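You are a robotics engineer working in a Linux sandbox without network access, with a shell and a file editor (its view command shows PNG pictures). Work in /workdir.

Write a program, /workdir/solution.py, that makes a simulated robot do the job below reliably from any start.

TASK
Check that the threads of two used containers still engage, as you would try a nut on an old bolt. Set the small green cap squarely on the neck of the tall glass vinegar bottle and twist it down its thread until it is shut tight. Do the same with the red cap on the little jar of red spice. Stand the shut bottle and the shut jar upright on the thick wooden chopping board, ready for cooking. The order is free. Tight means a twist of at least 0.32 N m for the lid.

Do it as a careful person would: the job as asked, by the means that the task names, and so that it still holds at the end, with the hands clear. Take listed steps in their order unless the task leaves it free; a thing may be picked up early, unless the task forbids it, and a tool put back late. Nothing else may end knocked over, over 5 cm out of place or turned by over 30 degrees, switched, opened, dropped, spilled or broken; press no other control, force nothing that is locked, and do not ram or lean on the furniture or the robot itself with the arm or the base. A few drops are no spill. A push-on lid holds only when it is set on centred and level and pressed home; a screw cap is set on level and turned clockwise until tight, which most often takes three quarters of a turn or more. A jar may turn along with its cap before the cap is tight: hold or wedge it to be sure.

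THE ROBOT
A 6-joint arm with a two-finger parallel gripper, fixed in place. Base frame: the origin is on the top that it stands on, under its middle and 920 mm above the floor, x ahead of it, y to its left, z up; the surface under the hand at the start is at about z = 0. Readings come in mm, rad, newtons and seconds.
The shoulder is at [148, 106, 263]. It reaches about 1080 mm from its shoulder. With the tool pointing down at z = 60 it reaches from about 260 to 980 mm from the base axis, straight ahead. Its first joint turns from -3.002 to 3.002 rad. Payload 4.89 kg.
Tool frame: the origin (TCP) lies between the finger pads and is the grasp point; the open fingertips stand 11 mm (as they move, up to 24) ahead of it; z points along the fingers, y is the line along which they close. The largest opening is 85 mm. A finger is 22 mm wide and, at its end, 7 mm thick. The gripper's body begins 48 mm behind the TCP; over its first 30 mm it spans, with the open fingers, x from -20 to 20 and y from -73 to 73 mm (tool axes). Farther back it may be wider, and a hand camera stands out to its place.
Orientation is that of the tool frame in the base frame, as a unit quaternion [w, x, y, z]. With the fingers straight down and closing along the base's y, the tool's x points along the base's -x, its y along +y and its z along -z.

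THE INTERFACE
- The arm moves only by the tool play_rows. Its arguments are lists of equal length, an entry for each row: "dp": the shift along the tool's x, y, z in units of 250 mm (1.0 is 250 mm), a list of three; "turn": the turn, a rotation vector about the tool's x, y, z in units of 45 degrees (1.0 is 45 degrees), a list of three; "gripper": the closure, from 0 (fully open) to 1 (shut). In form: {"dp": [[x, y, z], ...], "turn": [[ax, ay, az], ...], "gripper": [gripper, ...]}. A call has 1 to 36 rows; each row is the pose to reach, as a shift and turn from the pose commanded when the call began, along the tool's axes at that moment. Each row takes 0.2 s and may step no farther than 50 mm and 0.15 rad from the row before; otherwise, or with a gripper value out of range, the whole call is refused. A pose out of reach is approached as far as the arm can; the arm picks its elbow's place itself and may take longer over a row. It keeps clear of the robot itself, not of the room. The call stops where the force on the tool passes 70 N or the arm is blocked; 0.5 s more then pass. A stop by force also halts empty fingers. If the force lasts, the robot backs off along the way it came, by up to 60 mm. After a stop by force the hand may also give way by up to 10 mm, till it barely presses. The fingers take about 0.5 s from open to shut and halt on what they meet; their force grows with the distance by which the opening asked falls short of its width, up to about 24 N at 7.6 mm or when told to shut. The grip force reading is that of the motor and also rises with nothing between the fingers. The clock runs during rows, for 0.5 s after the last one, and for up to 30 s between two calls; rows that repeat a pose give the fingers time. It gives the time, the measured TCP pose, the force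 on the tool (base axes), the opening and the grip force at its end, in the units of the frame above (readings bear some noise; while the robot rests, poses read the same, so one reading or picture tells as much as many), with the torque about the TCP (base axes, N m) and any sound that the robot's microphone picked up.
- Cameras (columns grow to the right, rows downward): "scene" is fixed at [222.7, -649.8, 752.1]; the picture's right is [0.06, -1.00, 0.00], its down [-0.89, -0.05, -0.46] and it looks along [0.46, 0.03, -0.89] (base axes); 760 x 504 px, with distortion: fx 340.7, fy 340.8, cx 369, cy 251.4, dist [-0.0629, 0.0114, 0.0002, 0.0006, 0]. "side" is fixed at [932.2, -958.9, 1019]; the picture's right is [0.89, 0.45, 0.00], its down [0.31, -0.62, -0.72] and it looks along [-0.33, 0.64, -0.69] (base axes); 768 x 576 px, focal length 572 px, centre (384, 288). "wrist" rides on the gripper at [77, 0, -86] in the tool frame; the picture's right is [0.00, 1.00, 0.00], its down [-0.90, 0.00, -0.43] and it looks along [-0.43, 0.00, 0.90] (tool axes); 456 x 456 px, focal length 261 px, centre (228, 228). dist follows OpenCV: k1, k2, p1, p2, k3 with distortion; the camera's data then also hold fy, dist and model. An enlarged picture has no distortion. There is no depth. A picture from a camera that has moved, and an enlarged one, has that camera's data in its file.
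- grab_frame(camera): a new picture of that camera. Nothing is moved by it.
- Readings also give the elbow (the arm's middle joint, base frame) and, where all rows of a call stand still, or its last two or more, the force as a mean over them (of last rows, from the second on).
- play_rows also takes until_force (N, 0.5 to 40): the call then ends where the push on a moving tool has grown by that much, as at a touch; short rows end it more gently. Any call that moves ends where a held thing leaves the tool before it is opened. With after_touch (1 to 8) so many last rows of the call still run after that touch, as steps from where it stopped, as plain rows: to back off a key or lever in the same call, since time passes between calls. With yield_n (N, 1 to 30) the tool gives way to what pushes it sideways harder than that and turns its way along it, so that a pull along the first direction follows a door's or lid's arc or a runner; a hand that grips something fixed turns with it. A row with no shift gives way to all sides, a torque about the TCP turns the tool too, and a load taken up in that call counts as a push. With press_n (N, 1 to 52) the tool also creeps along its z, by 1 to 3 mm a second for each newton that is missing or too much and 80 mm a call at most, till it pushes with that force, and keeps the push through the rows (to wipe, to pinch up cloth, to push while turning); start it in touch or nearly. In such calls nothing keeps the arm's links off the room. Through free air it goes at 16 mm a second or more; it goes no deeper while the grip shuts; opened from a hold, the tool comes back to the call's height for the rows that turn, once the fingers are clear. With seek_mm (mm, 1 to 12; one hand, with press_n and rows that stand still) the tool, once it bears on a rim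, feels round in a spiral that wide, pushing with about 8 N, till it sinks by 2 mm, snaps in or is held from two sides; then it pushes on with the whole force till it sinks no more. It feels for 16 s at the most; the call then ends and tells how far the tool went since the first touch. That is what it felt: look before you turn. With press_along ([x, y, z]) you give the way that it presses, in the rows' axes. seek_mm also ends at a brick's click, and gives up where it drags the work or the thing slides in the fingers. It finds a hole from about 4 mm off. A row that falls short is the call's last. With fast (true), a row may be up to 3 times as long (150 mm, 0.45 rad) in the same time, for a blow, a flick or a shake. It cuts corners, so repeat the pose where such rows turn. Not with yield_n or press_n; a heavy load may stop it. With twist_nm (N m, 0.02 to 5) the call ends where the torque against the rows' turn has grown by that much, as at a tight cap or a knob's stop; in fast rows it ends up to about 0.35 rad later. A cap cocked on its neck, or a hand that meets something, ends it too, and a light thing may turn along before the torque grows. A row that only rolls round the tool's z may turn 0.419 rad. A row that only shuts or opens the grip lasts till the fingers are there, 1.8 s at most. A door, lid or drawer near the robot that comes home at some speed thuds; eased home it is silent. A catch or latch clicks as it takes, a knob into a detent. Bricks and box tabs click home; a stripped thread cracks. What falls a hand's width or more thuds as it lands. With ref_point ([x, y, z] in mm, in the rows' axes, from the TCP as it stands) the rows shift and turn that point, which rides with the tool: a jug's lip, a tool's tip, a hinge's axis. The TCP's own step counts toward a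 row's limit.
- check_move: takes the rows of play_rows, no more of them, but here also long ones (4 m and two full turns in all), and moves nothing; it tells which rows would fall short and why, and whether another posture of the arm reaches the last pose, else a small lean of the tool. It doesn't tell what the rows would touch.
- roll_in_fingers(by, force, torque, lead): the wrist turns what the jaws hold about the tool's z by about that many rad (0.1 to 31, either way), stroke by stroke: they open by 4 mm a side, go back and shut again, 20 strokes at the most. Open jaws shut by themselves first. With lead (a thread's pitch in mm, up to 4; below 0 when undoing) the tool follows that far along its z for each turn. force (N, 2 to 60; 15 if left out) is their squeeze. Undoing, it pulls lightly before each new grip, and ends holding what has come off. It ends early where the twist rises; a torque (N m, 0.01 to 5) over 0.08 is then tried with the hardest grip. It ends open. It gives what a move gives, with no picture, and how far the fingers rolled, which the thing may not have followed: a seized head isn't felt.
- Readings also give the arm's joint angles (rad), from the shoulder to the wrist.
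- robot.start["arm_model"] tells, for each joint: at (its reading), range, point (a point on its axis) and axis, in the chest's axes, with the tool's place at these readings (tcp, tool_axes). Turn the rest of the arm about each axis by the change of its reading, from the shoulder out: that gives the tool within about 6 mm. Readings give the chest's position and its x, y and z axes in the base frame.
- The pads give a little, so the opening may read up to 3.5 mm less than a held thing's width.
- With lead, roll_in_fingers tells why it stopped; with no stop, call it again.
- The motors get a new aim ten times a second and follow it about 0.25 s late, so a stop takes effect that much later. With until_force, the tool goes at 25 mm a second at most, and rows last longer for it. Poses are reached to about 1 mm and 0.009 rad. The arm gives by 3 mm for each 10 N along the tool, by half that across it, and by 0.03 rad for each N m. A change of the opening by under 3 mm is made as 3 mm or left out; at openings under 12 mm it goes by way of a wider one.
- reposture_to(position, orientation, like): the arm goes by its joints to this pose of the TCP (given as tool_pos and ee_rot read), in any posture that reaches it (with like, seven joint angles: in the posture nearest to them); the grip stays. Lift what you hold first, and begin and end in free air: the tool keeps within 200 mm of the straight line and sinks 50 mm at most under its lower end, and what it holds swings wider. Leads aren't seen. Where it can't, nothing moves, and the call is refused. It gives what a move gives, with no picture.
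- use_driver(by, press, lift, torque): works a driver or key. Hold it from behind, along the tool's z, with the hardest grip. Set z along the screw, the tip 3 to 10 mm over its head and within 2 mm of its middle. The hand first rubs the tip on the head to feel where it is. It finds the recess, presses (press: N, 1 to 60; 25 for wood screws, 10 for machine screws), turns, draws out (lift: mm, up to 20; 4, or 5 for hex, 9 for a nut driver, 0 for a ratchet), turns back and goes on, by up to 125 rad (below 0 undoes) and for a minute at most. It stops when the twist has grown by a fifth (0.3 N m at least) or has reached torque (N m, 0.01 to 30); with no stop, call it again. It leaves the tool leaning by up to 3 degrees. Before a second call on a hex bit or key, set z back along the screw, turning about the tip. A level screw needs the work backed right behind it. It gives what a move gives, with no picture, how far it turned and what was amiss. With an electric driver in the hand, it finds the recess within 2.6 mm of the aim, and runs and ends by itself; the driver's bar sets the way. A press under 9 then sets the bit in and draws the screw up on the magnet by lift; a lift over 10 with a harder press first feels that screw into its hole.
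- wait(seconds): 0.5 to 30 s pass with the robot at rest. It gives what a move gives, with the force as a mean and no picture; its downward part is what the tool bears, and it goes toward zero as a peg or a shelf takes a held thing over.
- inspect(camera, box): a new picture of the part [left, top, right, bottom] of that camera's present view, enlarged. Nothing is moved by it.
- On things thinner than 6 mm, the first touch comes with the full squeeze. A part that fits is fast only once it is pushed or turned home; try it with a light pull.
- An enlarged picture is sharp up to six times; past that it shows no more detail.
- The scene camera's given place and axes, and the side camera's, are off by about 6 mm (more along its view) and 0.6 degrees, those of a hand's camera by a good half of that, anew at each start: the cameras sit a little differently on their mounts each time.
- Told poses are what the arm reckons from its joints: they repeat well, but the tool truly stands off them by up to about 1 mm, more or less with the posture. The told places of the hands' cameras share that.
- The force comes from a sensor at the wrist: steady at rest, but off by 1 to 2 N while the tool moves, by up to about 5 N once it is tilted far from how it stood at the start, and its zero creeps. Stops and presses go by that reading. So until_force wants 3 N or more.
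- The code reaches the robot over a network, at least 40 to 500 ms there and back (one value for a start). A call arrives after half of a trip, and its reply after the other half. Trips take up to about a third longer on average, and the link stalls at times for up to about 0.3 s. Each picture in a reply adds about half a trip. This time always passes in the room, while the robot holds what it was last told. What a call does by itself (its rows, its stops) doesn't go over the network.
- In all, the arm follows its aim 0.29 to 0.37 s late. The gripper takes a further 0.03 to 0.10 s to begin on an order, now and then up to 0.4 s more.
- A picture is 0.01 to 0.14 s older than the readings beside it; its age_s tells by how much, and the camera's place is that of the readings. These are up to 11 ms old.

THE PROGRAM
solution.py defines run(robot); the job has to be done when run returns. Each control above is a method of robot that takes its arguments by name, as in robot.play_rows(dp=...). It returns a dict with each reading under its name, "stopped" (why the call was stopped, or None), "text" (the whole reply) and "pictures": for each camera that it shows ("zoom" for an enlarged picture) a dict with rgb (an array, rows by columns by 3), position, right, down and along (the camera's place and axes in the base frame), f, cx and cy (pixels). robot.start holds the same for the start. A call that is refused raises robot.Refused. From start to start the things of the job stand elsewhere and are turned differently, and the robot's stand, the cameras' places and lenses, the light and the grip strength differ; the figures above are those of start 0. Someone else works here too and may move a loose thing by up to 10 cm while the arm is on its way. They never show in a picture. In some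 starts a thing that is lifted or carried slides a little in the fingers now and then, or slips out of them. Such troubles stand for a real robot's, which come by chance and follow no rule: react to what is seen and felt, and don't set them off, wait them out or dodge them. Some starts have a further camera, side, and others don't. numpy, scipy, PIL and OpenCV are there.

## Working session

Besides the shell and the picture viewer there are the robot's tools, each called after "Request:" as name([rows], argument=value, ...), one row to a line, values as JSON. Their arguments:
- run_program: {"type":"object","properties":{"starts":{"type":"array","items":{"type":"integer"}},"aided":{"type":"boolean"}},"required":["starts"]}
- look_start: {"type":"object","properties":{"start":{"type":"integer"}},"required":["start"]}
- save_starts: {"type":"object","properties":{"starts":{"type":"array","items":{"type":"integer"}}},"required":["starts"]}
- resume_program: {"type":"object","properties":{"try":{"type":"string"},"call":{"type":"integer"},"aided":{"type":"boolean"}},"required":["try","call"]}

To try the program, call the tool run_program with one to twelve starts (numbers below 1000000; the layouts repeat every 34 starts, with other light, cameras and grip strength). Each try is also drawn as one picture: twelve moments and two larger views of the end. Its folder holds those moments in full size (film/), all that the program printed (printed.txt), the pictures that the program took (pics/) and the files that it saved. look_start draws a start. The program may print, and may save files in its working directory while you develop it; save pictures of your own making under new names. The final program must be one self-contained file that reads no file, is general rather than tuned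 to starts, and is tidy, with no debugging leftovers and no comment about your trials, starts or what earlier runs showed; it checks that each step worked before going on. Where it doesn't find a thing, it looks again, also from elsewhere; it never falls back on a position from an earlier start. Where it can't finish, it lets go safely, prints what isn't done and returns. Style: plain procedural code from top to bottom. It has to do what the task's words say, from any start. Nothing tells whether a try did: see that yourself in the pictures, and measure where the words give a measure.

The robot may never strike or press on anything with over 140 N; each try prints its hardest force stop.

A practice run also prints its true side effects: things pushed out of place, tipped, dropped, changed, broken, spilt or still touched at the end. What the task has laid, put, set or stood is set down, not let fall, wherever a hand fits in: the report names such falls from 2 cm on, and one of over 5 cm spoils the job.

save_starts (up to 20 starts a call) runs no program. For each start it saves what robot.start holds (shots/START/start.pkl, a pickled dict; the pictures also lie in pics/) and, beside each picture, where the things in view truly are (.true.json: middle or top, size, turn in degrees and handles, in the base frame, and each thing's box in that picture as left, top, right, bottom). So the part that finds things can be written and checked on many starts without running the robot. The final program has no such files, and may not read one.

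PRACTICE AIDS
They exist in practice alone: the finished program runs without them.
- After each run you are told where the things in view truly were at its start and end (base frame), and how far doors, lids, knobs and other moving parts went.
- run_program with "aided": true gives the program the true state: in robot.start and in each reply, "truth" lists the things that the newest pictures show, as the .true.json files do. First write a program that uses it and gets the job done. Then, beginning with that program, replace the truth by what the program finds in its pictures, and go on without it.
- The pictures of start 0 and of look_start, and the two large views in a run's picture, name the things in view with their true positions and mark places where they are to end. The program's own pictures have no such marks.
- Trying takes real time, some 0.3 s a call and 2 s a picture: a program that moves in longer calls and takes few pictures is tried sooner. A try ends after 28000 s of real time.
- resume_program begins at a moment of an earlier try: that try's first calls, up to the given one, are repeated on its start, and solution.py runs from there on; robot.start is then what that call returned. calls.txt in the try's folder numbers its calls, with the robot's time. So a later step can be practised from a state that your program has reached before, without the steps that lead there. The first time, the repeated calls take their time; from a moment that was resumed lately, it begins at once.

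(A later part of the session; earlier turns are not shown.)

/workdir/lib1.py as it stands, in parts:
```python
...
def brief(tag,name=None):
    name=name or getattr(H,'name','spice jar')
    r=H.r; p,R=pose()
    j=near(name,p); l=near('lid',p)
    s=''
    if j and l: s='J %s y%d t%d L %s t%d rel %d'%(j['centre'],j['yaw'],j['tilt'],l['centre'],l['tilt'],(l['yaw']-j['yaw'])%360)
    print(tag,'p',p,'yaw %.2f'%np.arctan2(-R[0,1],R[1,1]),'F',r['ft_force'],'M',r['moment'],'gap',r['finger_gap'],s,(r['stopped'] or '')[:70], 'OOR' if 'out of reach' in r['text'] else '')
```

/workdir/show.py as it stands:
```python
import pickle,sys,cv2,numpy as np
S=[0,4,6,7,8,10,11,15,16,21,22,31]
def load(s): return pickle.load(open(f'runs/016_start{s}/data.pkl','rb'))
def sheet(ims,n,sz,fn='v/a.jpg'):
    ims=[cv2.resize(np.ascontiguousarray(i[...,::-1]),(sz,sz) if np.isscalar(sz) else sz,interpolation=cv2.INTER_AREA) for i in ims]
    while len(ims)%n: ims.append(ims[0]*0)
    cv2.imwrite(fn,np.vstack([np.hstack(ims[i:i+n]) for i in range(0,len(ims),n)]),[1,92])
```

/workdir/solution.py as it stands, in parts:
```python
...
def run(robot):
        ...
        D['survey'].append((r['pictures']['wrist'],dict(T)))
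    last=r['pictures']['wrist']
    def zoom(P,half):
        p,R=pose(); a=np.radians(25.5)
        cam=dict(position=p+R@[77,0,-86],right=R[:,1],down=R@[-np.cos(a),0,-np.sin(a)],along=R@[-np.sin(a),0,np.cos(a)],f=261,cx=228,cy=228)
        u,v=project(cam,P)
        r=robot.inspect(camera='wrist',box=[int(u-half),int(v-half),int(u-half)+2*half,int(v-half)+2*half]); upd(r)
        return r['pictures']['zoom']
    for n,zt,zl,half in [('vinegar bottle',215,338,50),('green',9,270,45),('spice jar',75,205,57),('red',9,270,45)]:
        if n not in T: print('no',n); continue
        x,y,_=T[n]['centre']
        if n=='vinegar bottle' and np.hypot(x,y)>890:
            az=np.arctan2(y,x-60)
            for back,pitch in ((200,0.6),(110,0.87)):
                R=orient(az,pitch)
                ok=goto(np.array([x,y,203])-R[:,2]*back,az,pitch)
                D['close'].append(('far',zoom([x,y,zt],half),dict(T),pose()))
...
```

View /workdir/v/a.jpg

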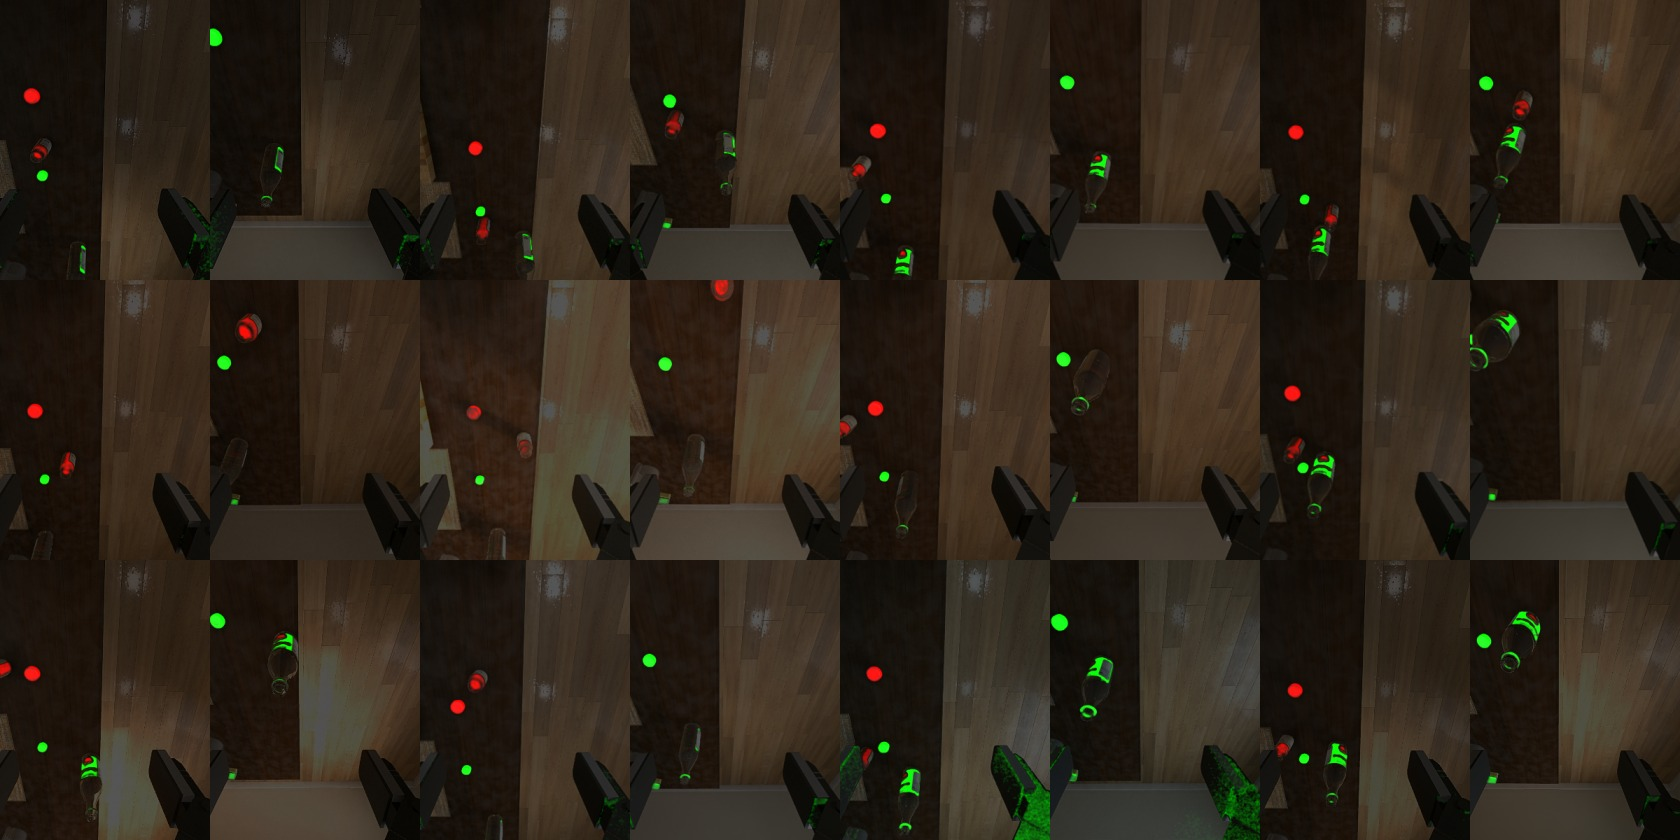

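View /workdir/v/b.jpg

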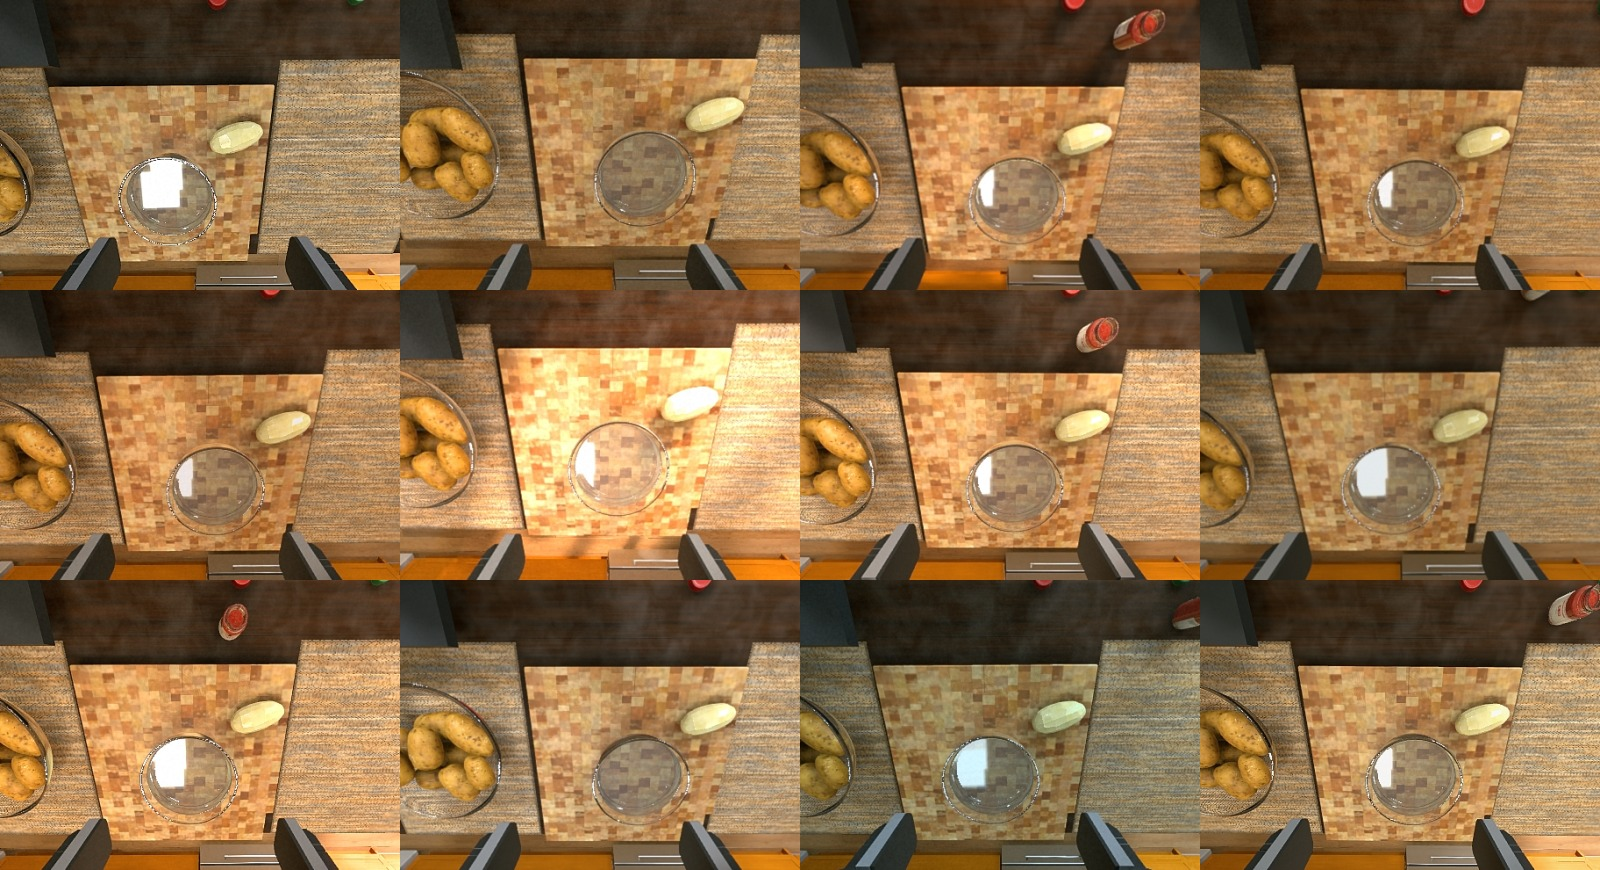

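```bash
cd /workdir; cat > vis0.py <<'E'
import numpy as np, cv2
def project(cam,P):
    d=np.asarray(P,float)-cam['position']
    z=np.maximum(d@cam['along'],1e-3)
    return cam['cx']+cam['f']*(d@cam['right'])/z, cam['cy']+cam['f']*(d@cam['down'])/z
def redness(rgb):
    r,g,b=np.moveaxis(cv2.GaussianBlur(rgb.astype(np.float32),(0,0),0.7),2,0)
    return np.minimum(r-g,r-2*g+b)/(r+20)
def greenness(rgb):
    r,g,b=np.moveaxis(cv2.GaussianBlur(rgb.astype(np.float32),(0,0),0.7),2,0)
    return (g-np.maximum(r,b))/(g+20)
def warp(pic,img,P):
    u,v=project(pic,P)
    return cv2.remap(img,(u-.5).astype(np.float32),(v-.5).astype(np.float32),cv2.INTER_LINEAR)
E
cat > t2.py <<'E'
from show import *
from vis0 import *
ims=[]
for s in S:
    D=load(s)
    row=[];row2=[]
    for kind,pic,T,(p,R) in D['close']:
        if kind=='spice jar':
            a=np.arange(-40,40,.4); A,B=np.meshgrid(a,a)
            P=np.array([p[0],p[1],70])+A[...,None]*R[:,1]-B[...,None]*R[:,0]
            row.append(warp(pic,pic['rgb'],P)); m=np.clip(warp(pic,redness(pic['rgb']),P)/0.6,0,1)
            row2.append(np.repeat((m*255).astype(np.uint8)[...,None],3,2))
    ims+=row+row2
sheet(ims,8,200)
ims=[]
for s in S:
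    D=load(s)
    row=[];row2=[]
    for kind,pic,T,(p,R) in D['close']:
        if kind in('vinegar bottle','far'):
            a=np.arange(-40,40,.4); A,B=np.meshgrid(a,a)
            c=T['vinegar bottle']['centre']; fw=np.cross(R[:,1],[0,0,1.])
            P=np.array([c[0],c[1],215])+A[...,None]*R[:,1]+B[...,None]*fw
            row.append(warp(pic,pic['rgb'],P)); m=np.clip(warp(pic,greenness(pic['rgb']),P)/0.4,0,1)
            row2.append(np.repeat((m*255).astype(np.uint8)[...,None],3,2))
    ims+=row+row2
sheet(ims,8,200,'v/b.jpg')
E
python t2.py
```

```text
(no output)
```

View /workdir/v/a.jpg

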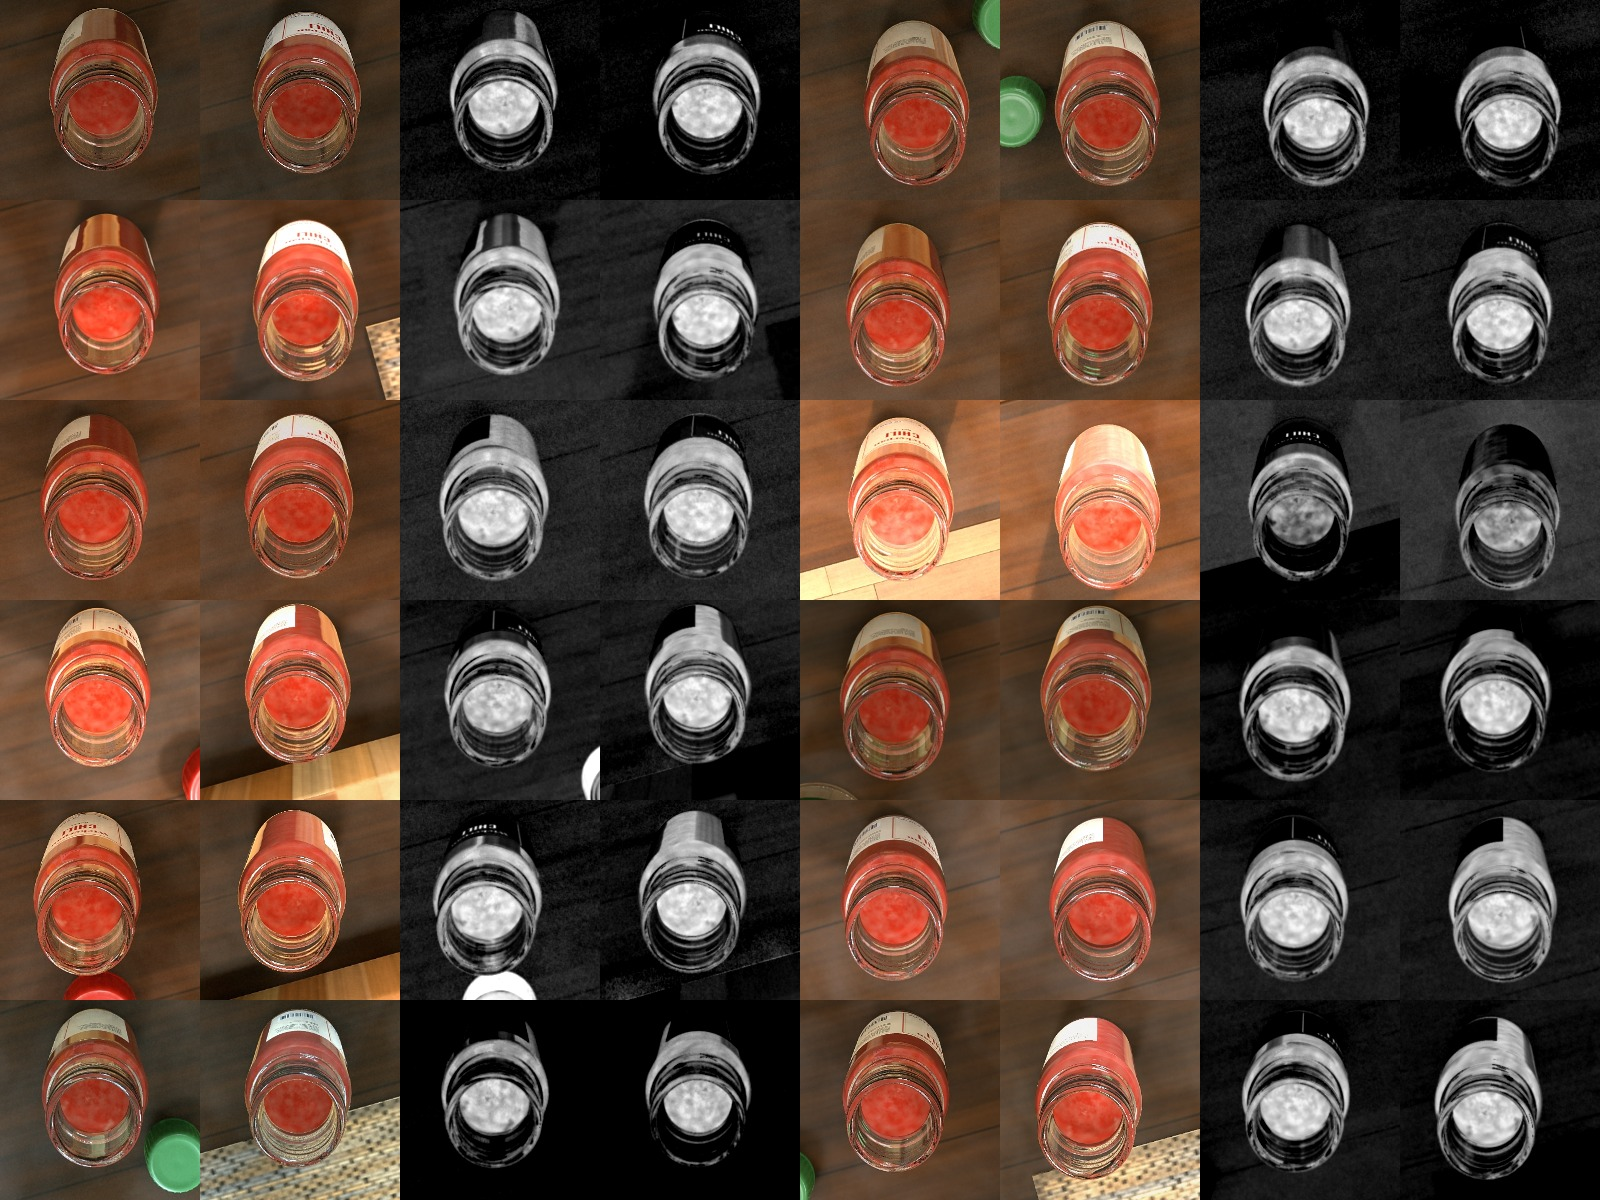

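View /workdir/v/b.jpg

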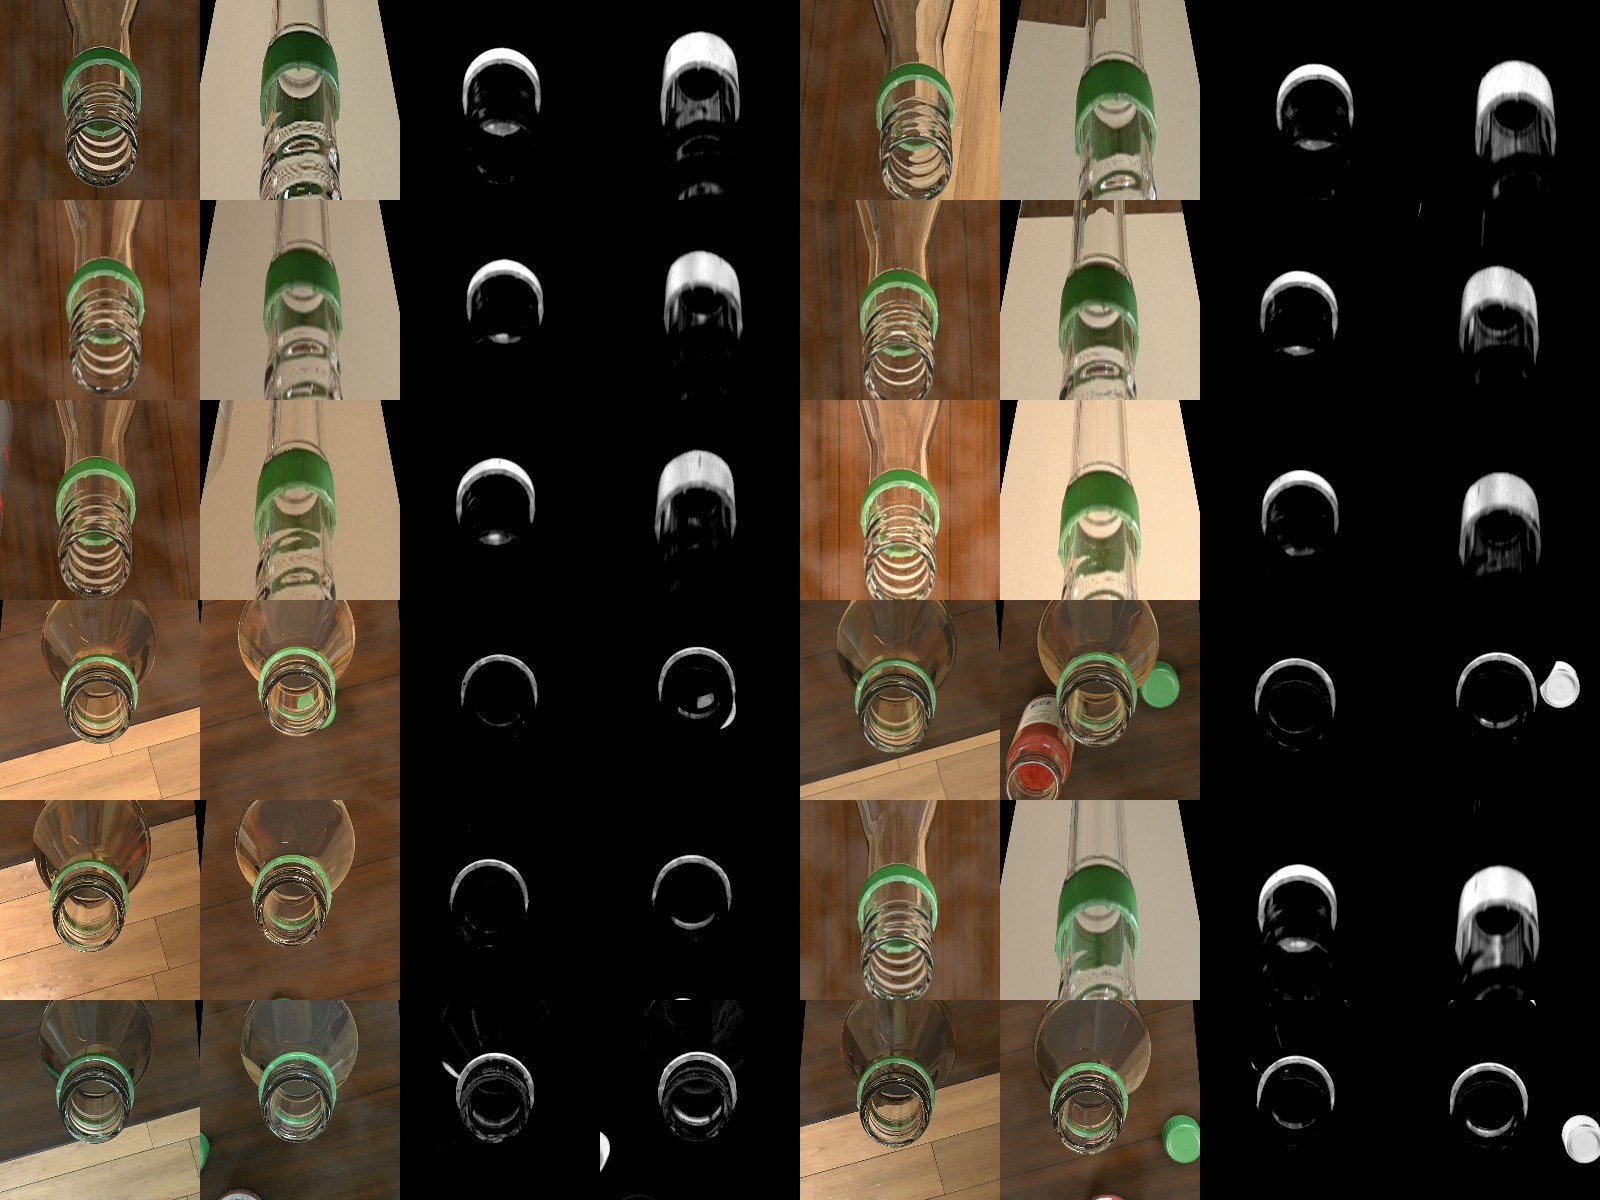

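```bash
cd /workdir; cat >> vis0.py <<'E'
def outline_fit(pic,tint,xy,arcs,reach,step,d=1.0):
    a=np.arange(-reach,reach+step/2,step)
    G=np.stack(np.meshgrid(xy[0]+a,xy[1]+a),-1).reshape(-1,2)
    to=np.arctan2(*(pic['position'][:2]-xy)[::-1])
    ins,out=[],[]
    for r,z,a0,a1 in arcs:
        t=np.radians(np.arange(a0+4,a1,8.)); t=to+np.r_[t,-t]
        for L,rr in ((ins,abs(r)-np.sign(r)*d),(out,abs(r)+np.sign(r)*d)):
            L.append(np.c_[rr*np.cos(t),rr*np.sin(t),np.full(len(t),z)])
    G3=np.c_[G,np.zeros(len(G))][:,None]
    s=(warp(pic,tint,G3+np.vstack(ins))-warp(pic,tint,G3+np.vstack(out))).mean(1)
    k=s.argmax()
    return G[k],s[k]
E
cat > t3.py <<'E'
from show import *
from vis0 import *
from scipy.optimize import minimize
np.set_printoptions(precision=2,suppress=True,linewidth=200)
DD={s:load(s) for s in S}
def views(kind):
    o=[]
    for s in S:
        for k,pic,T,(p,R) in DD[s]['close']:
            if k==kind:
                f=redness if kind in('red','spice jar') else greenness
                m=f(pic['rgb']); 
                if f is greenness: m=np.maximum(m,-0.1)
                o.append((s,pic,cv2.GaussianBlur(m,(0,0),1.5),np.array(T['vinegar bottle' if kind=='far' else kind]['centre'][:2],float),R))
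    return o
def ev(V,arcs,show=False):
    E=[];Sc=[]
    for s,pic,m,c,R in V:
        xy,sc=outline_fit(pic,m,c,arcs,8,1.,1.2); xy,sc=outline_fit(pic,m,xy,arcs,1.2,.15,0.8)
        E.append(xy-c); Sc.append(sc)
    E=np.array(E); Sc=np.array(Sc)
    if show:
        Em=(E[::2]+E[1::2])/2
        print('mean err x',Em[:,0]); print('mean err y',Em[:,1])
        print('bias tx',np.array([((E[2*i]-E[2*i+1])/2)@V[2*i][4][:2,0] for i in range(len(Em))]))
        print('bias ty',np.array([((E[2*i]-E[2*i+1])/2)@V[2*i][4][:2,1] for i in range(len(Em))]))
        print('score',Sc)
    return Sc.mean()
def tune(kind,mk,x0):
    V=views(kind)
    r=minimize(lambda x:-ev(V[::3],mk(x)),x0,method='Nelder-Mead',options=dict(maxfev=70,initial_simplex=np.vstack([x0,x0+np.eye(len(x0))*0.8])))
    print(kind,r.x); ev(V,mk(r.x),True)
tune('red',lambda x:[(x[0],0,0,80),(x[1],x[2],100,180)],np.array([19.5,19,17.]))
tune('green',lambda x:[(x[0],0,0,80),(x[1],x[2],100,180)],np.array([16,15.5,17.]))
tune('spice jar',lambda x:[(x[0],x[1],110,180),(x[2],100,0,50),(x[3],x[4],64,104)],np.array([15,72,15,21,64.]))
tune('vinegar bottle',lambda x:[(x[0],213,0,104),(-x[1],x[2],0,80)],np.array([15.5,13,216.]))
E
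time python t3.py
```

```text
red [19.69 19.26 17.28]
mean err x [ 0.12 -1.27 -0.35  0.2   1.23  0.78  0.07  0.7   1.    1.62  0.88 -1.93]
mean err y [-0.73  0.78 -0.65  0.15 -0.27 -1.93  1.42  0.7   0.1  -0.73  0.15 -1.12]
bias tx [ 2.35 -2.92 -0.37 -4.25  1.   -3.06  5.35  2.58  1.66  0.31  2.92  0.92]
bias ty [ 2.03  4.68  3.16 -0.39 -1.71  1.97 -1.56 -1.91 -3.89 -1.04 -1.25 -2.57]
score [0.47 0.49 0.42 0.44 0.36 0.39 0.37 0.39 0.35 0.38 0.34 0.34 0.33 0.37 0.36 0.4  0.36 0.4  0.41 0.44 0.43 0.49 0.39 0.43]
green [15.78 15.22 17.66]
mean err x [ 0.28 -1.28 -0.62  0.35  1.2   0.93  0.    0.65  1.08  1.7   0.8  -1.85]
mean err y [-0.73  0.7  -0.73 -0.15 -0.57 -2.05  1.27  0.85  0.45 -0.73  0.23 -1.2 ]
bias tx [ 2.35 -2.91 -0.46 -4.26  0.88 -3.04  5.52  2.56  1.85  0.18  2.83  0.97]
bias ty [ 2.02  4.51  3.16 -0.35 -1.64  2.12 -1.53 -1.97 -4.01 -0.93 -1.3  -2.66]
score [0.37 0.41 0.34 0.37 0.34 0.36 0.32 0.34 0.32 0.36 0.26 0.34 0.32 0.36 0.33 0.36 0.33 0.37 0.36 0.4  0.34 0.38 0.35 0.4 ]
spice jar [14.29 72.4  17.86 21.87 62.67]
mean err x [ 0.22 -1.43 -0.5   0.78  1.27  0.85 -0.07  0.55  0.92  1.28  0.58 -1.77]
mean err y [-1.12  0.8  -0.88 -0.08 -0.   -1.27  1.2   0.7   0.1  -1.15 -0.08 -0.98]
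bias tx [ 0.78 -4.67 -2.37 -5.3  -1.91 -4.23  2.26  0.27  0.06 -3.27  1.84 -1.43]
bias ty [ 1.78  4.85  2.21 -0.65 -1.68  1.32 -1.18 -1.84 -3.93 -0.56 -1.68 -3.52]
score [0.3  0.33 0.23 0.29 0.27 0.25 0.29 0.24 0.23 0.24 0.19 0.13 0.26 0.22 0.24 0.31 0.26 0.24 0.29 0.23 0.3  0.34 0.33 0.27]
vinegar bottle [ 15.93  13.68 215.92]
mean err x [-0.07  0.58  0.72  0.5  -1.78]
mean err y [ 1.57  1.    0.58 -0.   -0.93]
bias tx [3.7  1.87 1.09 2.92 0.21]
bias ty [-0.96 -1.69 -4.01 -1.64 -3.25]
score [0.3  0.33 0.34 0.35 0.32 0.32 0.31 0.31 0.37 0.37]
real	0m4.084s
user	0m3.913s
sys	0m0.255s
```

```bash
cd /workdir; cat > vis1.py <<'E'
from vis0 import *
CELL=3.
GX,GY=np.meshgrid(np.arange(180,1260,CELL),np.arange(-720,300,CELL))
def in_sight(pic):
    v,u=np.mgrid[:pic['rgb'].shape[0],:pic['rgb'].shape[1]]
    a,b=(u-pic['cx'])/pic['f'],(v-pic['cy'])/pic['f']
    return ((b<0.13)|((np.abs(a)<0.33)&(b<0.65))).astype(np.float32)
def plan(pic,img,z):
    return warp(pic,img,np.dstack([GX,GY,np.full_like(GX,z)]))
def band(r0,r1):
    a=np.arange(-14,15)*CELL; r=np.hypot(*np.meshgrid(a,a))
    k=((r>=r0)&(r<=r1)).astype(np.float32); return k/k.sum()
def vote(pics,tints,z,kernel,full):
    tot=np.zeros(GX.shape,np.float32); n=tot.copy()
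    for pic,t in zip(pics,tints):
        seen=cv2.erode(plan(pic,in_sight(pic),z),np.ones((9,9)))>0.99
        s=np.clip(cv2.filter2D(plan(pic,t,z),-1,kernel)/full,0,1)
        tot+=np.sqrt(s)*seen; n+=seen
    return np.where(n>=2,tot/np.maximum(n,1),0)**2,n
def peaks(S,k=2,r=40):
    S=S.copy(); o=[]
    for i in range(k):
        j=np.unravel_index(S.argmax(),S.shape); xy=np.array([GX[j],GY[j]]); o.append((xy,float(S[j])))
        S[np.hypot(GX-xy[0],GY-xy[1])<r]=0
    return o
E
cat > t4.py <<'E'
from show import *
from vis1 import *
import time
np.set_printoptions(precision=0,suppress=True,linewidth=200)
for s in S:
    D=load(s); pics=[p for p,T in D['survey']]; T=D['survey'][-1][1]
    t0=time.time()
    red=[np.clip((redness(p['rgb'])-0.2)/0.2,0,1) for p in pics]
    gr=[greenness(p['rgb']) for p in pics]
    green=[np.clip((g-0.04)/0.12,0,1) for g in gr]
    thin=[np.clip((g-cv2.medianBlur(g,5)*0-cv2.GaussianBlur(g,(0,0),6))/0.15,0,1)*(g>-0.12) for g in gr]
    out=''
    for n,t,z,k,full in (('red',red,10,band(0,17)-band(27,36),1),('green',green,10,band(0,14)-band(23,32),1),('spice jar',red,68,band(0,19),1),('vinegar bottle',thin,215,band(9,18)-band(24,33),.4)):
        Sx,cnt=vote(pics,t,z,k,full); P=peaks(Sx)
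        c=np.array(T[n]['centre'][:2])
        out+=' | %s %s %.2f (%.2f d%d)'%(n[:3],P[0][0]-c,P[0][1],P[1][1],np.linalg.norm(P[1][0]-c))
    print(s,out,'%.1f'%(time.time()-t0))
E
python t4.py
```

```text
0  | red [-1.  4.] 1.00 (0.28 d150) | gre [1. 4.] 1.00 (0.15 d361) | spi [-153.   -8.] 0.70 (0.54 d4) | vin [-4. -2.] 1.00 (0.41 d497) 0.5Traceback (most recent call last):
  File "/workdir/t4.py", line 15, in <module>
    c=np.array(T[n]['centre'][:2])
               ~^^^
KeyError: 'red'
```

```bash
cd /workdir; cat > t4.py <<'E'
from show import *
from vis1 import *
import time
np.set_printoptions(precision=0,suppress=True,linewidth=200)
def erase(pics,tints,xy,r,z0,z1):
    t=np.linspace(0,6.28,16)
    P=np.array([[xy[0]+r*np.cos(a),xy[1]+r*np.sin(a),z] for a in t for z in (z0,z1)])
    for p,m in zip(pics,tints):
        if ((P-p['position'])@p['along']).min()>30:
            cv2.fillConvexPoly(m,cv2.convexHull(np.stack(project(p,P),1).astype(np.int32)),0)
for s in S:
    D=load(s); pics=[p for p,T in D['survey']]; T=D['close'][-1][2]
    t0=time.time()
    red=[np.clip((redness(p['rgb'])-0.2)/0.2,0,1) for p in pics]
    gr=[greenness(p['rgb']) for p in pics]
    green=[np.clip((g-0.04)/0.12,0,1) for g in gr]
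    thin=[np.clip((g-cv2.GaussianBlur(g,(0,0),6))/0.15,0,1)*(g>-0.12) for g in gr]
    out=''
    for n,t,z,k,full in (('red',red,10,band(0,17)-band(27,36),1),('green',green,10,band(0,14)-band(23,32),1),('vinegar bottle',thin,215,band(9,18)-band(24,33),.4),('spice jar',red,68,band(0,19),1)):
        Sx,cnt=vote(pics,t,z,k,full); P=peaks(Sx)
        c=np.array(T[n]['centre'][:2])
        out+=' | %s %s %.2f (%.2f d%d)'%(n[:3],P[0][0]-c,P[0][1],P[1][1],np.linalg.norm(P[1][0]-c))
        if n=='red': erase(pics,red,P[0][0],27,0,18)
        if n=='green': erase(pics,thin,P[0][0],24,0,18)
    print(s,out,'%.1f'%(time.time()-t0))
E
python t4.py
```

```text
0  | red [-1.  4.] 1.00 (0.28 d150) | gre [1. 4.] 1.00 (0.15 d361) | vin [-4. -2.] 1.00 (0.38 d208) | spi [0. 4.] 0.54 (0.01 d39) 0.5
4  | red [2. 5.] 1.00 (0.42 d326) | gre [1. 5.] 0.99 (0.11 d264) | vin [1. 0.] 1.00 (0.73 d338) | spi [-3.  6.] 0.70 (0.12 d44) 0.3
6  | red [1. 7.] 0.99 (0.41 d528) | gre [0. 4.] 0.99 (0.46 d283) | vin [-8.  2.] 1.00 (0.79 d162) | spi [0. 7.] 0.73 (0.26 d379) 0.3
7  | red [ 4. -2.] 1.00 (0.34 d336) | gre [3. 1.] 0.99 (0.45 d165) | vin [ 2. -6.] 1.00 (0.82 d259) | spi [ 1. -1.] 0.70 (0.17 d86) 0.3
8  | red [ 1. -2.] 1.00 (0.36 d187) | gre [ 3. -2.] 0.99 (0.00 d375) | vin [-2. -4.] 1.00 (0.27 d105) | spi [-3.  0.] 0.80 (0.16 d42) 0.3
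10  | red [4. 2.] 0.95 (0.31 d195) | gre [3. 2.] 1.00 (0.00 d438) | vin [ 1. -3.] 1.00 (0.63 d866) | spi [ 1. -4.] 0.67 (0.03 d40) 0.3
11  | red [-5.  1.] 1.00 (0.29 d100) | gre [-9.  1.] 0.99 (0.02 d72) | vin [-9. -3.] 1.00 (0.52 d402) | spi [-9.  5.] 0.70 (0.01 d32) 0.3
15  | red [ 0. -2.] 1.00 (0.33 d162) | gre [2. 1.] 0.55 (0.21 d76) | vin [-2. -4.] 0.95 (0.68 d470) | spi [-5.  1.] 0.59 (0.12 d45) 0.3
16  | red [ 0. -2.] 1.00 (0.52 d80) | gre [-1. -2.] 1.00 (0.29 d181) | vin [ 0. -3.] 0.68 (0.62 d443) | spi [-4.  3.] 0.66 (0.16 d358) 0.3
21  | red [ 2. -2.] 1.00 (0.65 d103) | gre [ 1. -2.] 0.99 (0.03 d310) | vin [-2. -6.] 1.00 (0.78 d187) | spi [-2. -2.] 0.81 (0.04 d38) 0.3
22  | red [-3.  1.] 1.00 (0.38 d278) | gre [-1.  1.] 0.98 (0.52 d140) | vin [-4. -1.] 1.00 (0.61 d340) | spi [-5.  3.] 0.53 (0.16 d45) 0.3
31  | red [-5. -2.] 1.00 (0.34 d200) | gre [-3. -2.] 0.99 (0.42 d129) | vin [-2. -5.] 0.96 (0.66 d468) | spi [-8. -1.] 0.72 (0.04 d182) 0.3
```

```bash
cd /workdir; ls runs/015_start9 runs/014_start32; for d in runs/01[1-5]_*; do echo $d $(wc -l < $d/printed.txt) $(grep -c . $d/calls.txt); done; grep -l -i wall runs/*/printed.txt; cat runs/015_start9/printed.txt | cut -c1-170 | head -70
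```

```text
runs/014_start32:
calls.txt
film
film.png
pics
printed.txt
solution.py

runs/015_start9:
calls.txt
film
film.png
pics
printed.txt
solution.py
runs/011_start9 26 172
runs/012_start9 17 198
runs/013_start9 25 205
runs/014_start32 59 70
runs/015_start9 19 224
runs/013_start9/printed.txt
  roll p [ 384.3 -176.    54.2] yaw 1.17 F [7.1, 13.0, 58.2] M [-0.14, 0.15, 0.36] gap 84.8 J [386.0, -174.0, 50.0] y90 t1 L [386.0, -174.0, 94.0] t1 rel 145  
  roll p [ 384.5 -176.    54.2] yaw 1.12 F [7.1, 13.5, 57.9] M [-0.2, 0.14, 0.32] gap 84.8 J [387.0, -174.0, 50.0] y88 t1 L [387.0, -174.0, 94.0] t1 rel 144  
  roll p [ 384.6 -175.9   54.2] yaw 1.07 F [6.2, 12.3, 58.7] M [-0.19, 0.13, 0.24] gap 84.8 J [387.0, -174.0, 50.0] y85 t1 L [387.0, -174.0, 94.0] t1 rel 144  
  roll p [ 385.2 -176.1   54.2] yaw 1.01 F [6.5, 11.4, 57.8] M [-0.13, 0.1, 0.26] gap 84.8 J [387.0, -174.0, 50.0] y82 t1 L [387.0, -175.0, 94.0] t1 rel 144  
  roll p [ 384.9 -176.4   54.3] yaw 0.96 F [8.1, 12.0, 58.1] M [-0.16, 0.07, 0.24] gap 84.8 J [387.0, -174.0, 50.0] y79 t1 L [387.0, -175.0, 94.0] t1 rel 145  
  roll p [ 385.1 -176.3   54.2] yaw 0.92 F [8.1, 11.1, 57.1] M [-0.24, 0.08, 0.24] gap 84.8 J [388.0, -174.0, 50.0] y77 t1 L [387.0, -175.0, 94.0] t1 rel 144  
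  roll p [ 385.1 -176.6   54.3] yaw 0.87 F [7.7, 9.0, 57.4] M [0.01, 0.06, 0.35] gap 84.8 J [388.0, -175.0, 50.0] y74 t1 L [387.0, -175.0, 94.0] t1 rel 145  
  roll p [ 385.3 -176.4   54.3] yaw 0.82 F [7.9, 13.4, 57.0] M [-0.23, 0.07, 0.44] gap 84.8 J [388.0, -174.0, 50.0] y72 t1 L [388.0, -175.0, 94.0] t1 rel 144  
  roll p [ 385.2 -176.3   54.3] yaw 0.77 F [9.4, 12.3, 57.3] M [-0.11, 0.18, 0.43] gap 84.8 J [388.0, -174.0, 50.0] y69 t1 L [387.0, -175.0, 94.0] t1 rel 144  
  roll p [ 385.3 -176.1   54.3] yaw 0.72 F [9.5, 14.2, 57.2] M [-0.33, 0.15, 0.44] gap 84.8 J [388.0, -174.0, 50.0] y67 t1 L [388.0, -175.0, 94.0] t1 rel 144  
  roll p [ 385.4 -175.9   54.2] yaw 0.67 F [10.2, 14.4, 58.1] M [-0.36, 0.21, 0.41] gap 84.8 J [389.0, -174.0, 50.0] y64 t1 L [388.0, -175.0, 94.0] t1 rel 144  
  roll p [ 385.4 -175.9   54.2] yaw 0.62 F [10.5, 13.6, 57.4] M [-0.26, 0.22, 0.42] gap 84.8 J [389.0, -174.0, 50.0] y61 t1 L [388.0, -175.0, 94.0] t1 rel 144  
  roll p [ 385.5 -175.8   54.2] yaw 0.57 F [10.0, 12.9, 57.8] M [-0.21, 0.18, 0.38] gap 84.8 J [389.0, -174.0, 50.0] y59 t1 L [388.0, -175.0, 94.0] t1 rel 144  
  roll p [ 385.5 -175.8   54.3] yaw 0.52 F [9.8, 13.7, 57.4] M [-0.33, 0.09, 0.36] gap 84.8 J [389.0, -174.0, 50.0] y56 t1 L [388.0, -175.0, 94.0] t1 rel 144  
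  undo p [ 384.2 -176.3   54.4] yaw 0.58 F [4.8, 11.1, 60.7] M [0.0, -0.01, -0.09] gap 84.8 J [388.0, -174.0, 50.0] y59 t1 L [387.0, -175.0, 95.0] t1 rel 144  
  undo p [ 383.8 -176.6   54.4] yaw 0.65 F [1.9, 11.9, 60.2] M [-0.11, -0.04, -0.06] gap 84.8 J [387.0, -174.0, 50.0] y64 t1 L [387.0, -176.0, 95.0] t1 rel 144  
  undo p [ 383.2 -176.6   54.3] yaw 0.74 F [-0.7, 9.4, 59.3] M [-0.01, -0.07, -0.09] gap 84.8 J [386.0, -174.0, 50.0] y68 t1 L [386.0, -175.0, 94.0] t1 rel 145  
  undo p [ 382.6 -177.3   55.9] yaw 0.79 F [-0.9, 1.5, 1.0] M [-0.1, -0.06, 0.0] gap 84.8 J [386.0, -174.0, 50.0] y71 t0 L [386.0, -174.0, 95.0] t0 rel 144 stopped in row
free p [ 383.  -177.4  164.1] yaw 0.79 F [-0.3, -0.8, -1.3] M [0.1, -0.05, -0.02] gap 84.8 J [386.0, -174.0, 50.0] y71 t0 L [386.0, -174.0, 95.0] t0 rel 144  
```

```bash
cd /workdir; sed -n '/^def run/,$p' runs/015_start9/solution.py; sed -n '/^def run/,$p' runs/013_start9/solution.py; cut -c1-150 runs/013_start9/printed.txt | sed 's/\.0\b//g'; sed -n '/^def run/,$p' runs/014_start32/solution.py
```

```text
def run(robot):
    begin(robot); H.g=0.0
    for i in range(14):
        move(yaw=H.yaw-0.05,astep=0.025); brief('  roll')
        if H.r['stopped']: break
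    robot.inspect(camera='wrist',box=[0,100,356,456])
    for i in range(16):
        move(yaw=H.yaw+0.08,astep=0.04); brief('  undo')
        if H.r['stopped']: break
    move(H.p+[0,0,110]); sync(); brief('free')
def run(robot):
    begin(robot); H.g=0.0
    move(H.p+[0,0,70])
    t=near('spice jar',H.p)['centre']; H.g=0.2; z=40
    goto([t[0],t[1],z+160],1.57,0); goto([t[0],t[1],z+105]); grip(1); move([t[0],t[1],155]); brief('lift')
    to=[380,-160]
    move([*to,155],step=25); brief('over');move([*to,112]); move([*to,95],step=2,until_force=4); brief('set')
    move(H.p+[0,0,1]); move(H.p+[0,-25,0],step=1.5,until_force=3); brief('wall'); 
    move(H.p+[0,0,-5],step=1,until_force=3); brief('set'); grip(0)
    xy=H.p[:2].copy()
    goto([*xy,80],2.0,0); move([*xy,45],step=2,until_force=5); brief('touch')
    for k in range(12):
        move(H.p-[0,0,3],hold=1); brief('down')
        if H.r['ft_force'][2]>54: break
    for k in range(6):
        move(H.p-[0,1,0],hold=1); brief('side')
        if H.r['ft_force'][1]>12: break
    for i in range(8):
        move(yaw=H.yaw-0.1,astep=0.033); brief('  roll')
        if H.r['stopped']: break
    move(H.p+[0,0,110]); sync(); brief('free')
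    print(H.r['truth'])
lift p [ 383.3 -254.4  154.8] yaw 1.56 F [-0.2, -1.2, -2.6] M [0.18, -0.03, 0] gap 39.3 J [383, -254, 100] y126 t0 L [383, -254, 144] t0
over p [ 380.  -160.3  155.3] yaw 1.56 F [0, -0.9, -2.4] M [0.12, -0.01, 0] gap 39.3 J [380, -160, 100] y126 t0 L [380, -160, 145] t0 
set p [ 379.9 -160.2  105.2] yaw 1.56 F [0.4, -0.4, 0.4] M [0.09, 0.06, -0.01] gap 39.3 J [380, -160, 50] y126 t0 L [380, -160, 95] t0 rel
wall p [ 380.6 -174.2  106.3] yaw 1.56 F [0.5, 0.8, -1.8] M [0.25, 0.06, 0] gap 39.3 J [381, -174, 51] y126 t1 L [381, -174, 96] t1 rel 
set p [ 380.9 -173.9  105.5] yaw 1.56 F [0.2, -0.2, 0.2] M [0.17, -0.05, 0] gap 39.3 J [381, -174, 50] y126 t0 L [381, -174, 95] t0 rel 
touch p [ 380.2 -174.4   55.4] yaw 2.00 F [0.2, -0.6, 0.2] M [0.05, 0.05, 0.01] gap 84.8 J [381, -174, 50] y126 t0 L [381, -174, 95] t0 re
down p [ 380.7 -174.8   55.3] yaw 2.00 F [-0.9, -0.6, 7.8] M [0.14, 0.04, 0.01] gap 84.8 J [381, -174, 50] y126 t0 L [381, -174, 95] t0 re
down p [ 380.9 -174.8   55. ] yaw 2.00 F [-1.8, -0.1, 17.5] M [0.07, -0.03, 0.01] gap 84.8 J [381, -174, 50] y126 t0 L [381, -174, 95] t0 
down p [ 381.2 -175.    54.9] yaw 2.00 F [-2.9, -0.1, 23.7] M [0.16, -0.08, 0] gap 84.8 J [381, -174, 50] y126 t0 L [381, -174, 95] t0 r
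down p [ 381.4 -175.2   54.6] yaw 2.00 F [-3.6, 1, 31.9] M [0.15, -0.04, 0.01] gap 84.8 J [381, -174, 50] y126 t0 L [381, -174, 94] t0 r
down p [ 381.7 -175.4   54.4] yaw 2.00 F [-4.7, 2.8, 41.5] M [0.1, -0.02, 0] gap 84.8 J [381, -174, 50] y126 t0 L [382, -174, 94] t0 rel
down p [ 381.7 -175.5   54.3] yaw 2.00 F [-3.9, 3.5, 50.4] M [0.13, 0.01, -0.01] gap 84.8 J [381, -174, 50] y126 t0 L [382, -174, 94] t0 r
down p [ 381.8 -175.6   54.2] yaw 2.00 F [-4.4, 5, 59.4] M [0.13, 0.04, 0] gap 84.8 J [381, -174, 50] y126 t0 L [382, -174, 94] t0 rel
side p [ 381.9 -175.9   54.4] yaw 2.00 F [-3.5, 8.3, 60.2] M [0.04, 0.02, 0.01] gap 84.8 J [381, -174, 50] y126 t0 L [382, -174, 94] t0 re
side p [ 382.1 -176.2   54.4] yaw 2.00 F [-4, 12.4, 60.5] M [-0.07, 0.04, 0] gap 84.8 J [382, -174, 50] y126 t0 L [382, -174, 94] t0 r
  roll p [ 382.6 -176.2   54.3] yaw 1.92 F [0, 11.6, 58.2] M [-0.01, 0.06, 0.19] gap 84.8 J [383, -174, 50] y122 t1 L [383, -174, 94] t1
  roll p [ 383.3 -176.4   54.3] yaw 1.81 F [3, 12.3, 59.9] M [-0.11, 0.12, 0.21] gap 84.8 J [384, -174, 50] y116 t1 L [384, -174, 94] t1
  roll p [ 384.  -176.4   54.5] yaw 1.71 F [3.9, 10.9, 58.2] M [-0.07, 0.2, 0.19] gap 84.8 J [385, -174, 50] y111 t1 L [384, -174, 94] t1 
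  roll p [ 384.3 -176.9   54.6] yaw 1.61 F [6.7, 9.4, 58] M [0.07, 0.26, 0.25] gap 84.8 J [385, -174, 50] y105 t1 L [385, -175, 95] t1 r
  roll p [ 384.5 -176.3   54.3] yaw 1.51 F [7.3, 9.2, 56.5] M [-0.03, 0.35, 0.49] gap 84.8 J [386, -174, 50] y102 t1 L [385, -174, 94] t1 
  roll p [ 384.5 -176.2   54.3] yaw 1.42 F [7, 10.4, 58.3] M [0, 0.31, 0.46] gap 84.8 J [386, -174, 50] y99 t1 L [385, -174, 94] t1 re
  roll p [ 384.5 -175.9   54.3] yaw 1.32 F [7.3, 11.3, 58.6] M [-0.07, 0.41, 0.45] gap 84.8 J [386, -174, 50] y96 t1 L [385, -174, 94] t1 
  roll p [ 384.4 -175.9   54.3] yaw 1.22 F [8.5, 13.9, 58.5] M [-0.18, 0.44, 0.41] gap 84.8 J [386, -174, 50] y93 t1 L [386, -174, 94] t1 
free p [ 380.6 -174.8  144.4] yaw 1.20 F [0, -0.8, -1.1] M [0.11, 0, 0] gap 84.8 J [387, -173, 50] y93 t0 L [387, -173, 95] t0 rel 1
[{'name': 'vinegar bottle', 'centre': [708, -61, 117], 'size': [66, 66, 233], 'yaw': 69, 'tilt': 0, 'foot_top_z': [0, 233]}, {'name'
def run(robot):
    begin(robot); H.g=0.35; H.name='vinegar bottle'
    goto([730,-100,330],-1.57,0); robot.grab_frame(camera='wrist')
    goto([730,-100,60]); goto([730,-100,26]); grip(1); brief('grip')
    move([730,-100,290]); xy=[755,40]
    goto([*xy,290],2.6); robot.grab_frame(camera='wrist'); goto([*xy,265]); brief('over')
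    move([*xy,235],step=2,until_force=4); brief('touch')
    move(hold=4,press_n=8); brief('press')
    for i in range(10):
        ok=move(yaw=H.yaw-0.5,astep=0.1,press_n=8,twist_nm=0.08); brief(' roll')
        if not ok: break
    grip(0); move(H.p+[0,0,40]); sync(); goto([*xy,280],1.5,0)
    goto([*xy,205]); move([*xy,170],step=2,until_force=5); brief('touch')
    for k in range(12):
        move(H.p-[0,0,3 if k else 12],hold=1); brief('down')
        if H.r['ft_force'][2]>54: break
    for i in range(24):
        move(yaw=H.yaw-0.05,astep=0.025); brief('  roll')
        if H.r['stopped']: break
    for i in range(12):
        move(yaw=H.yaw+0.05,astep=0.025); brief('  undo')
        if H.r['stopped']: break
    move(H.p+[0,0,110]); sync(); brief('free')
```

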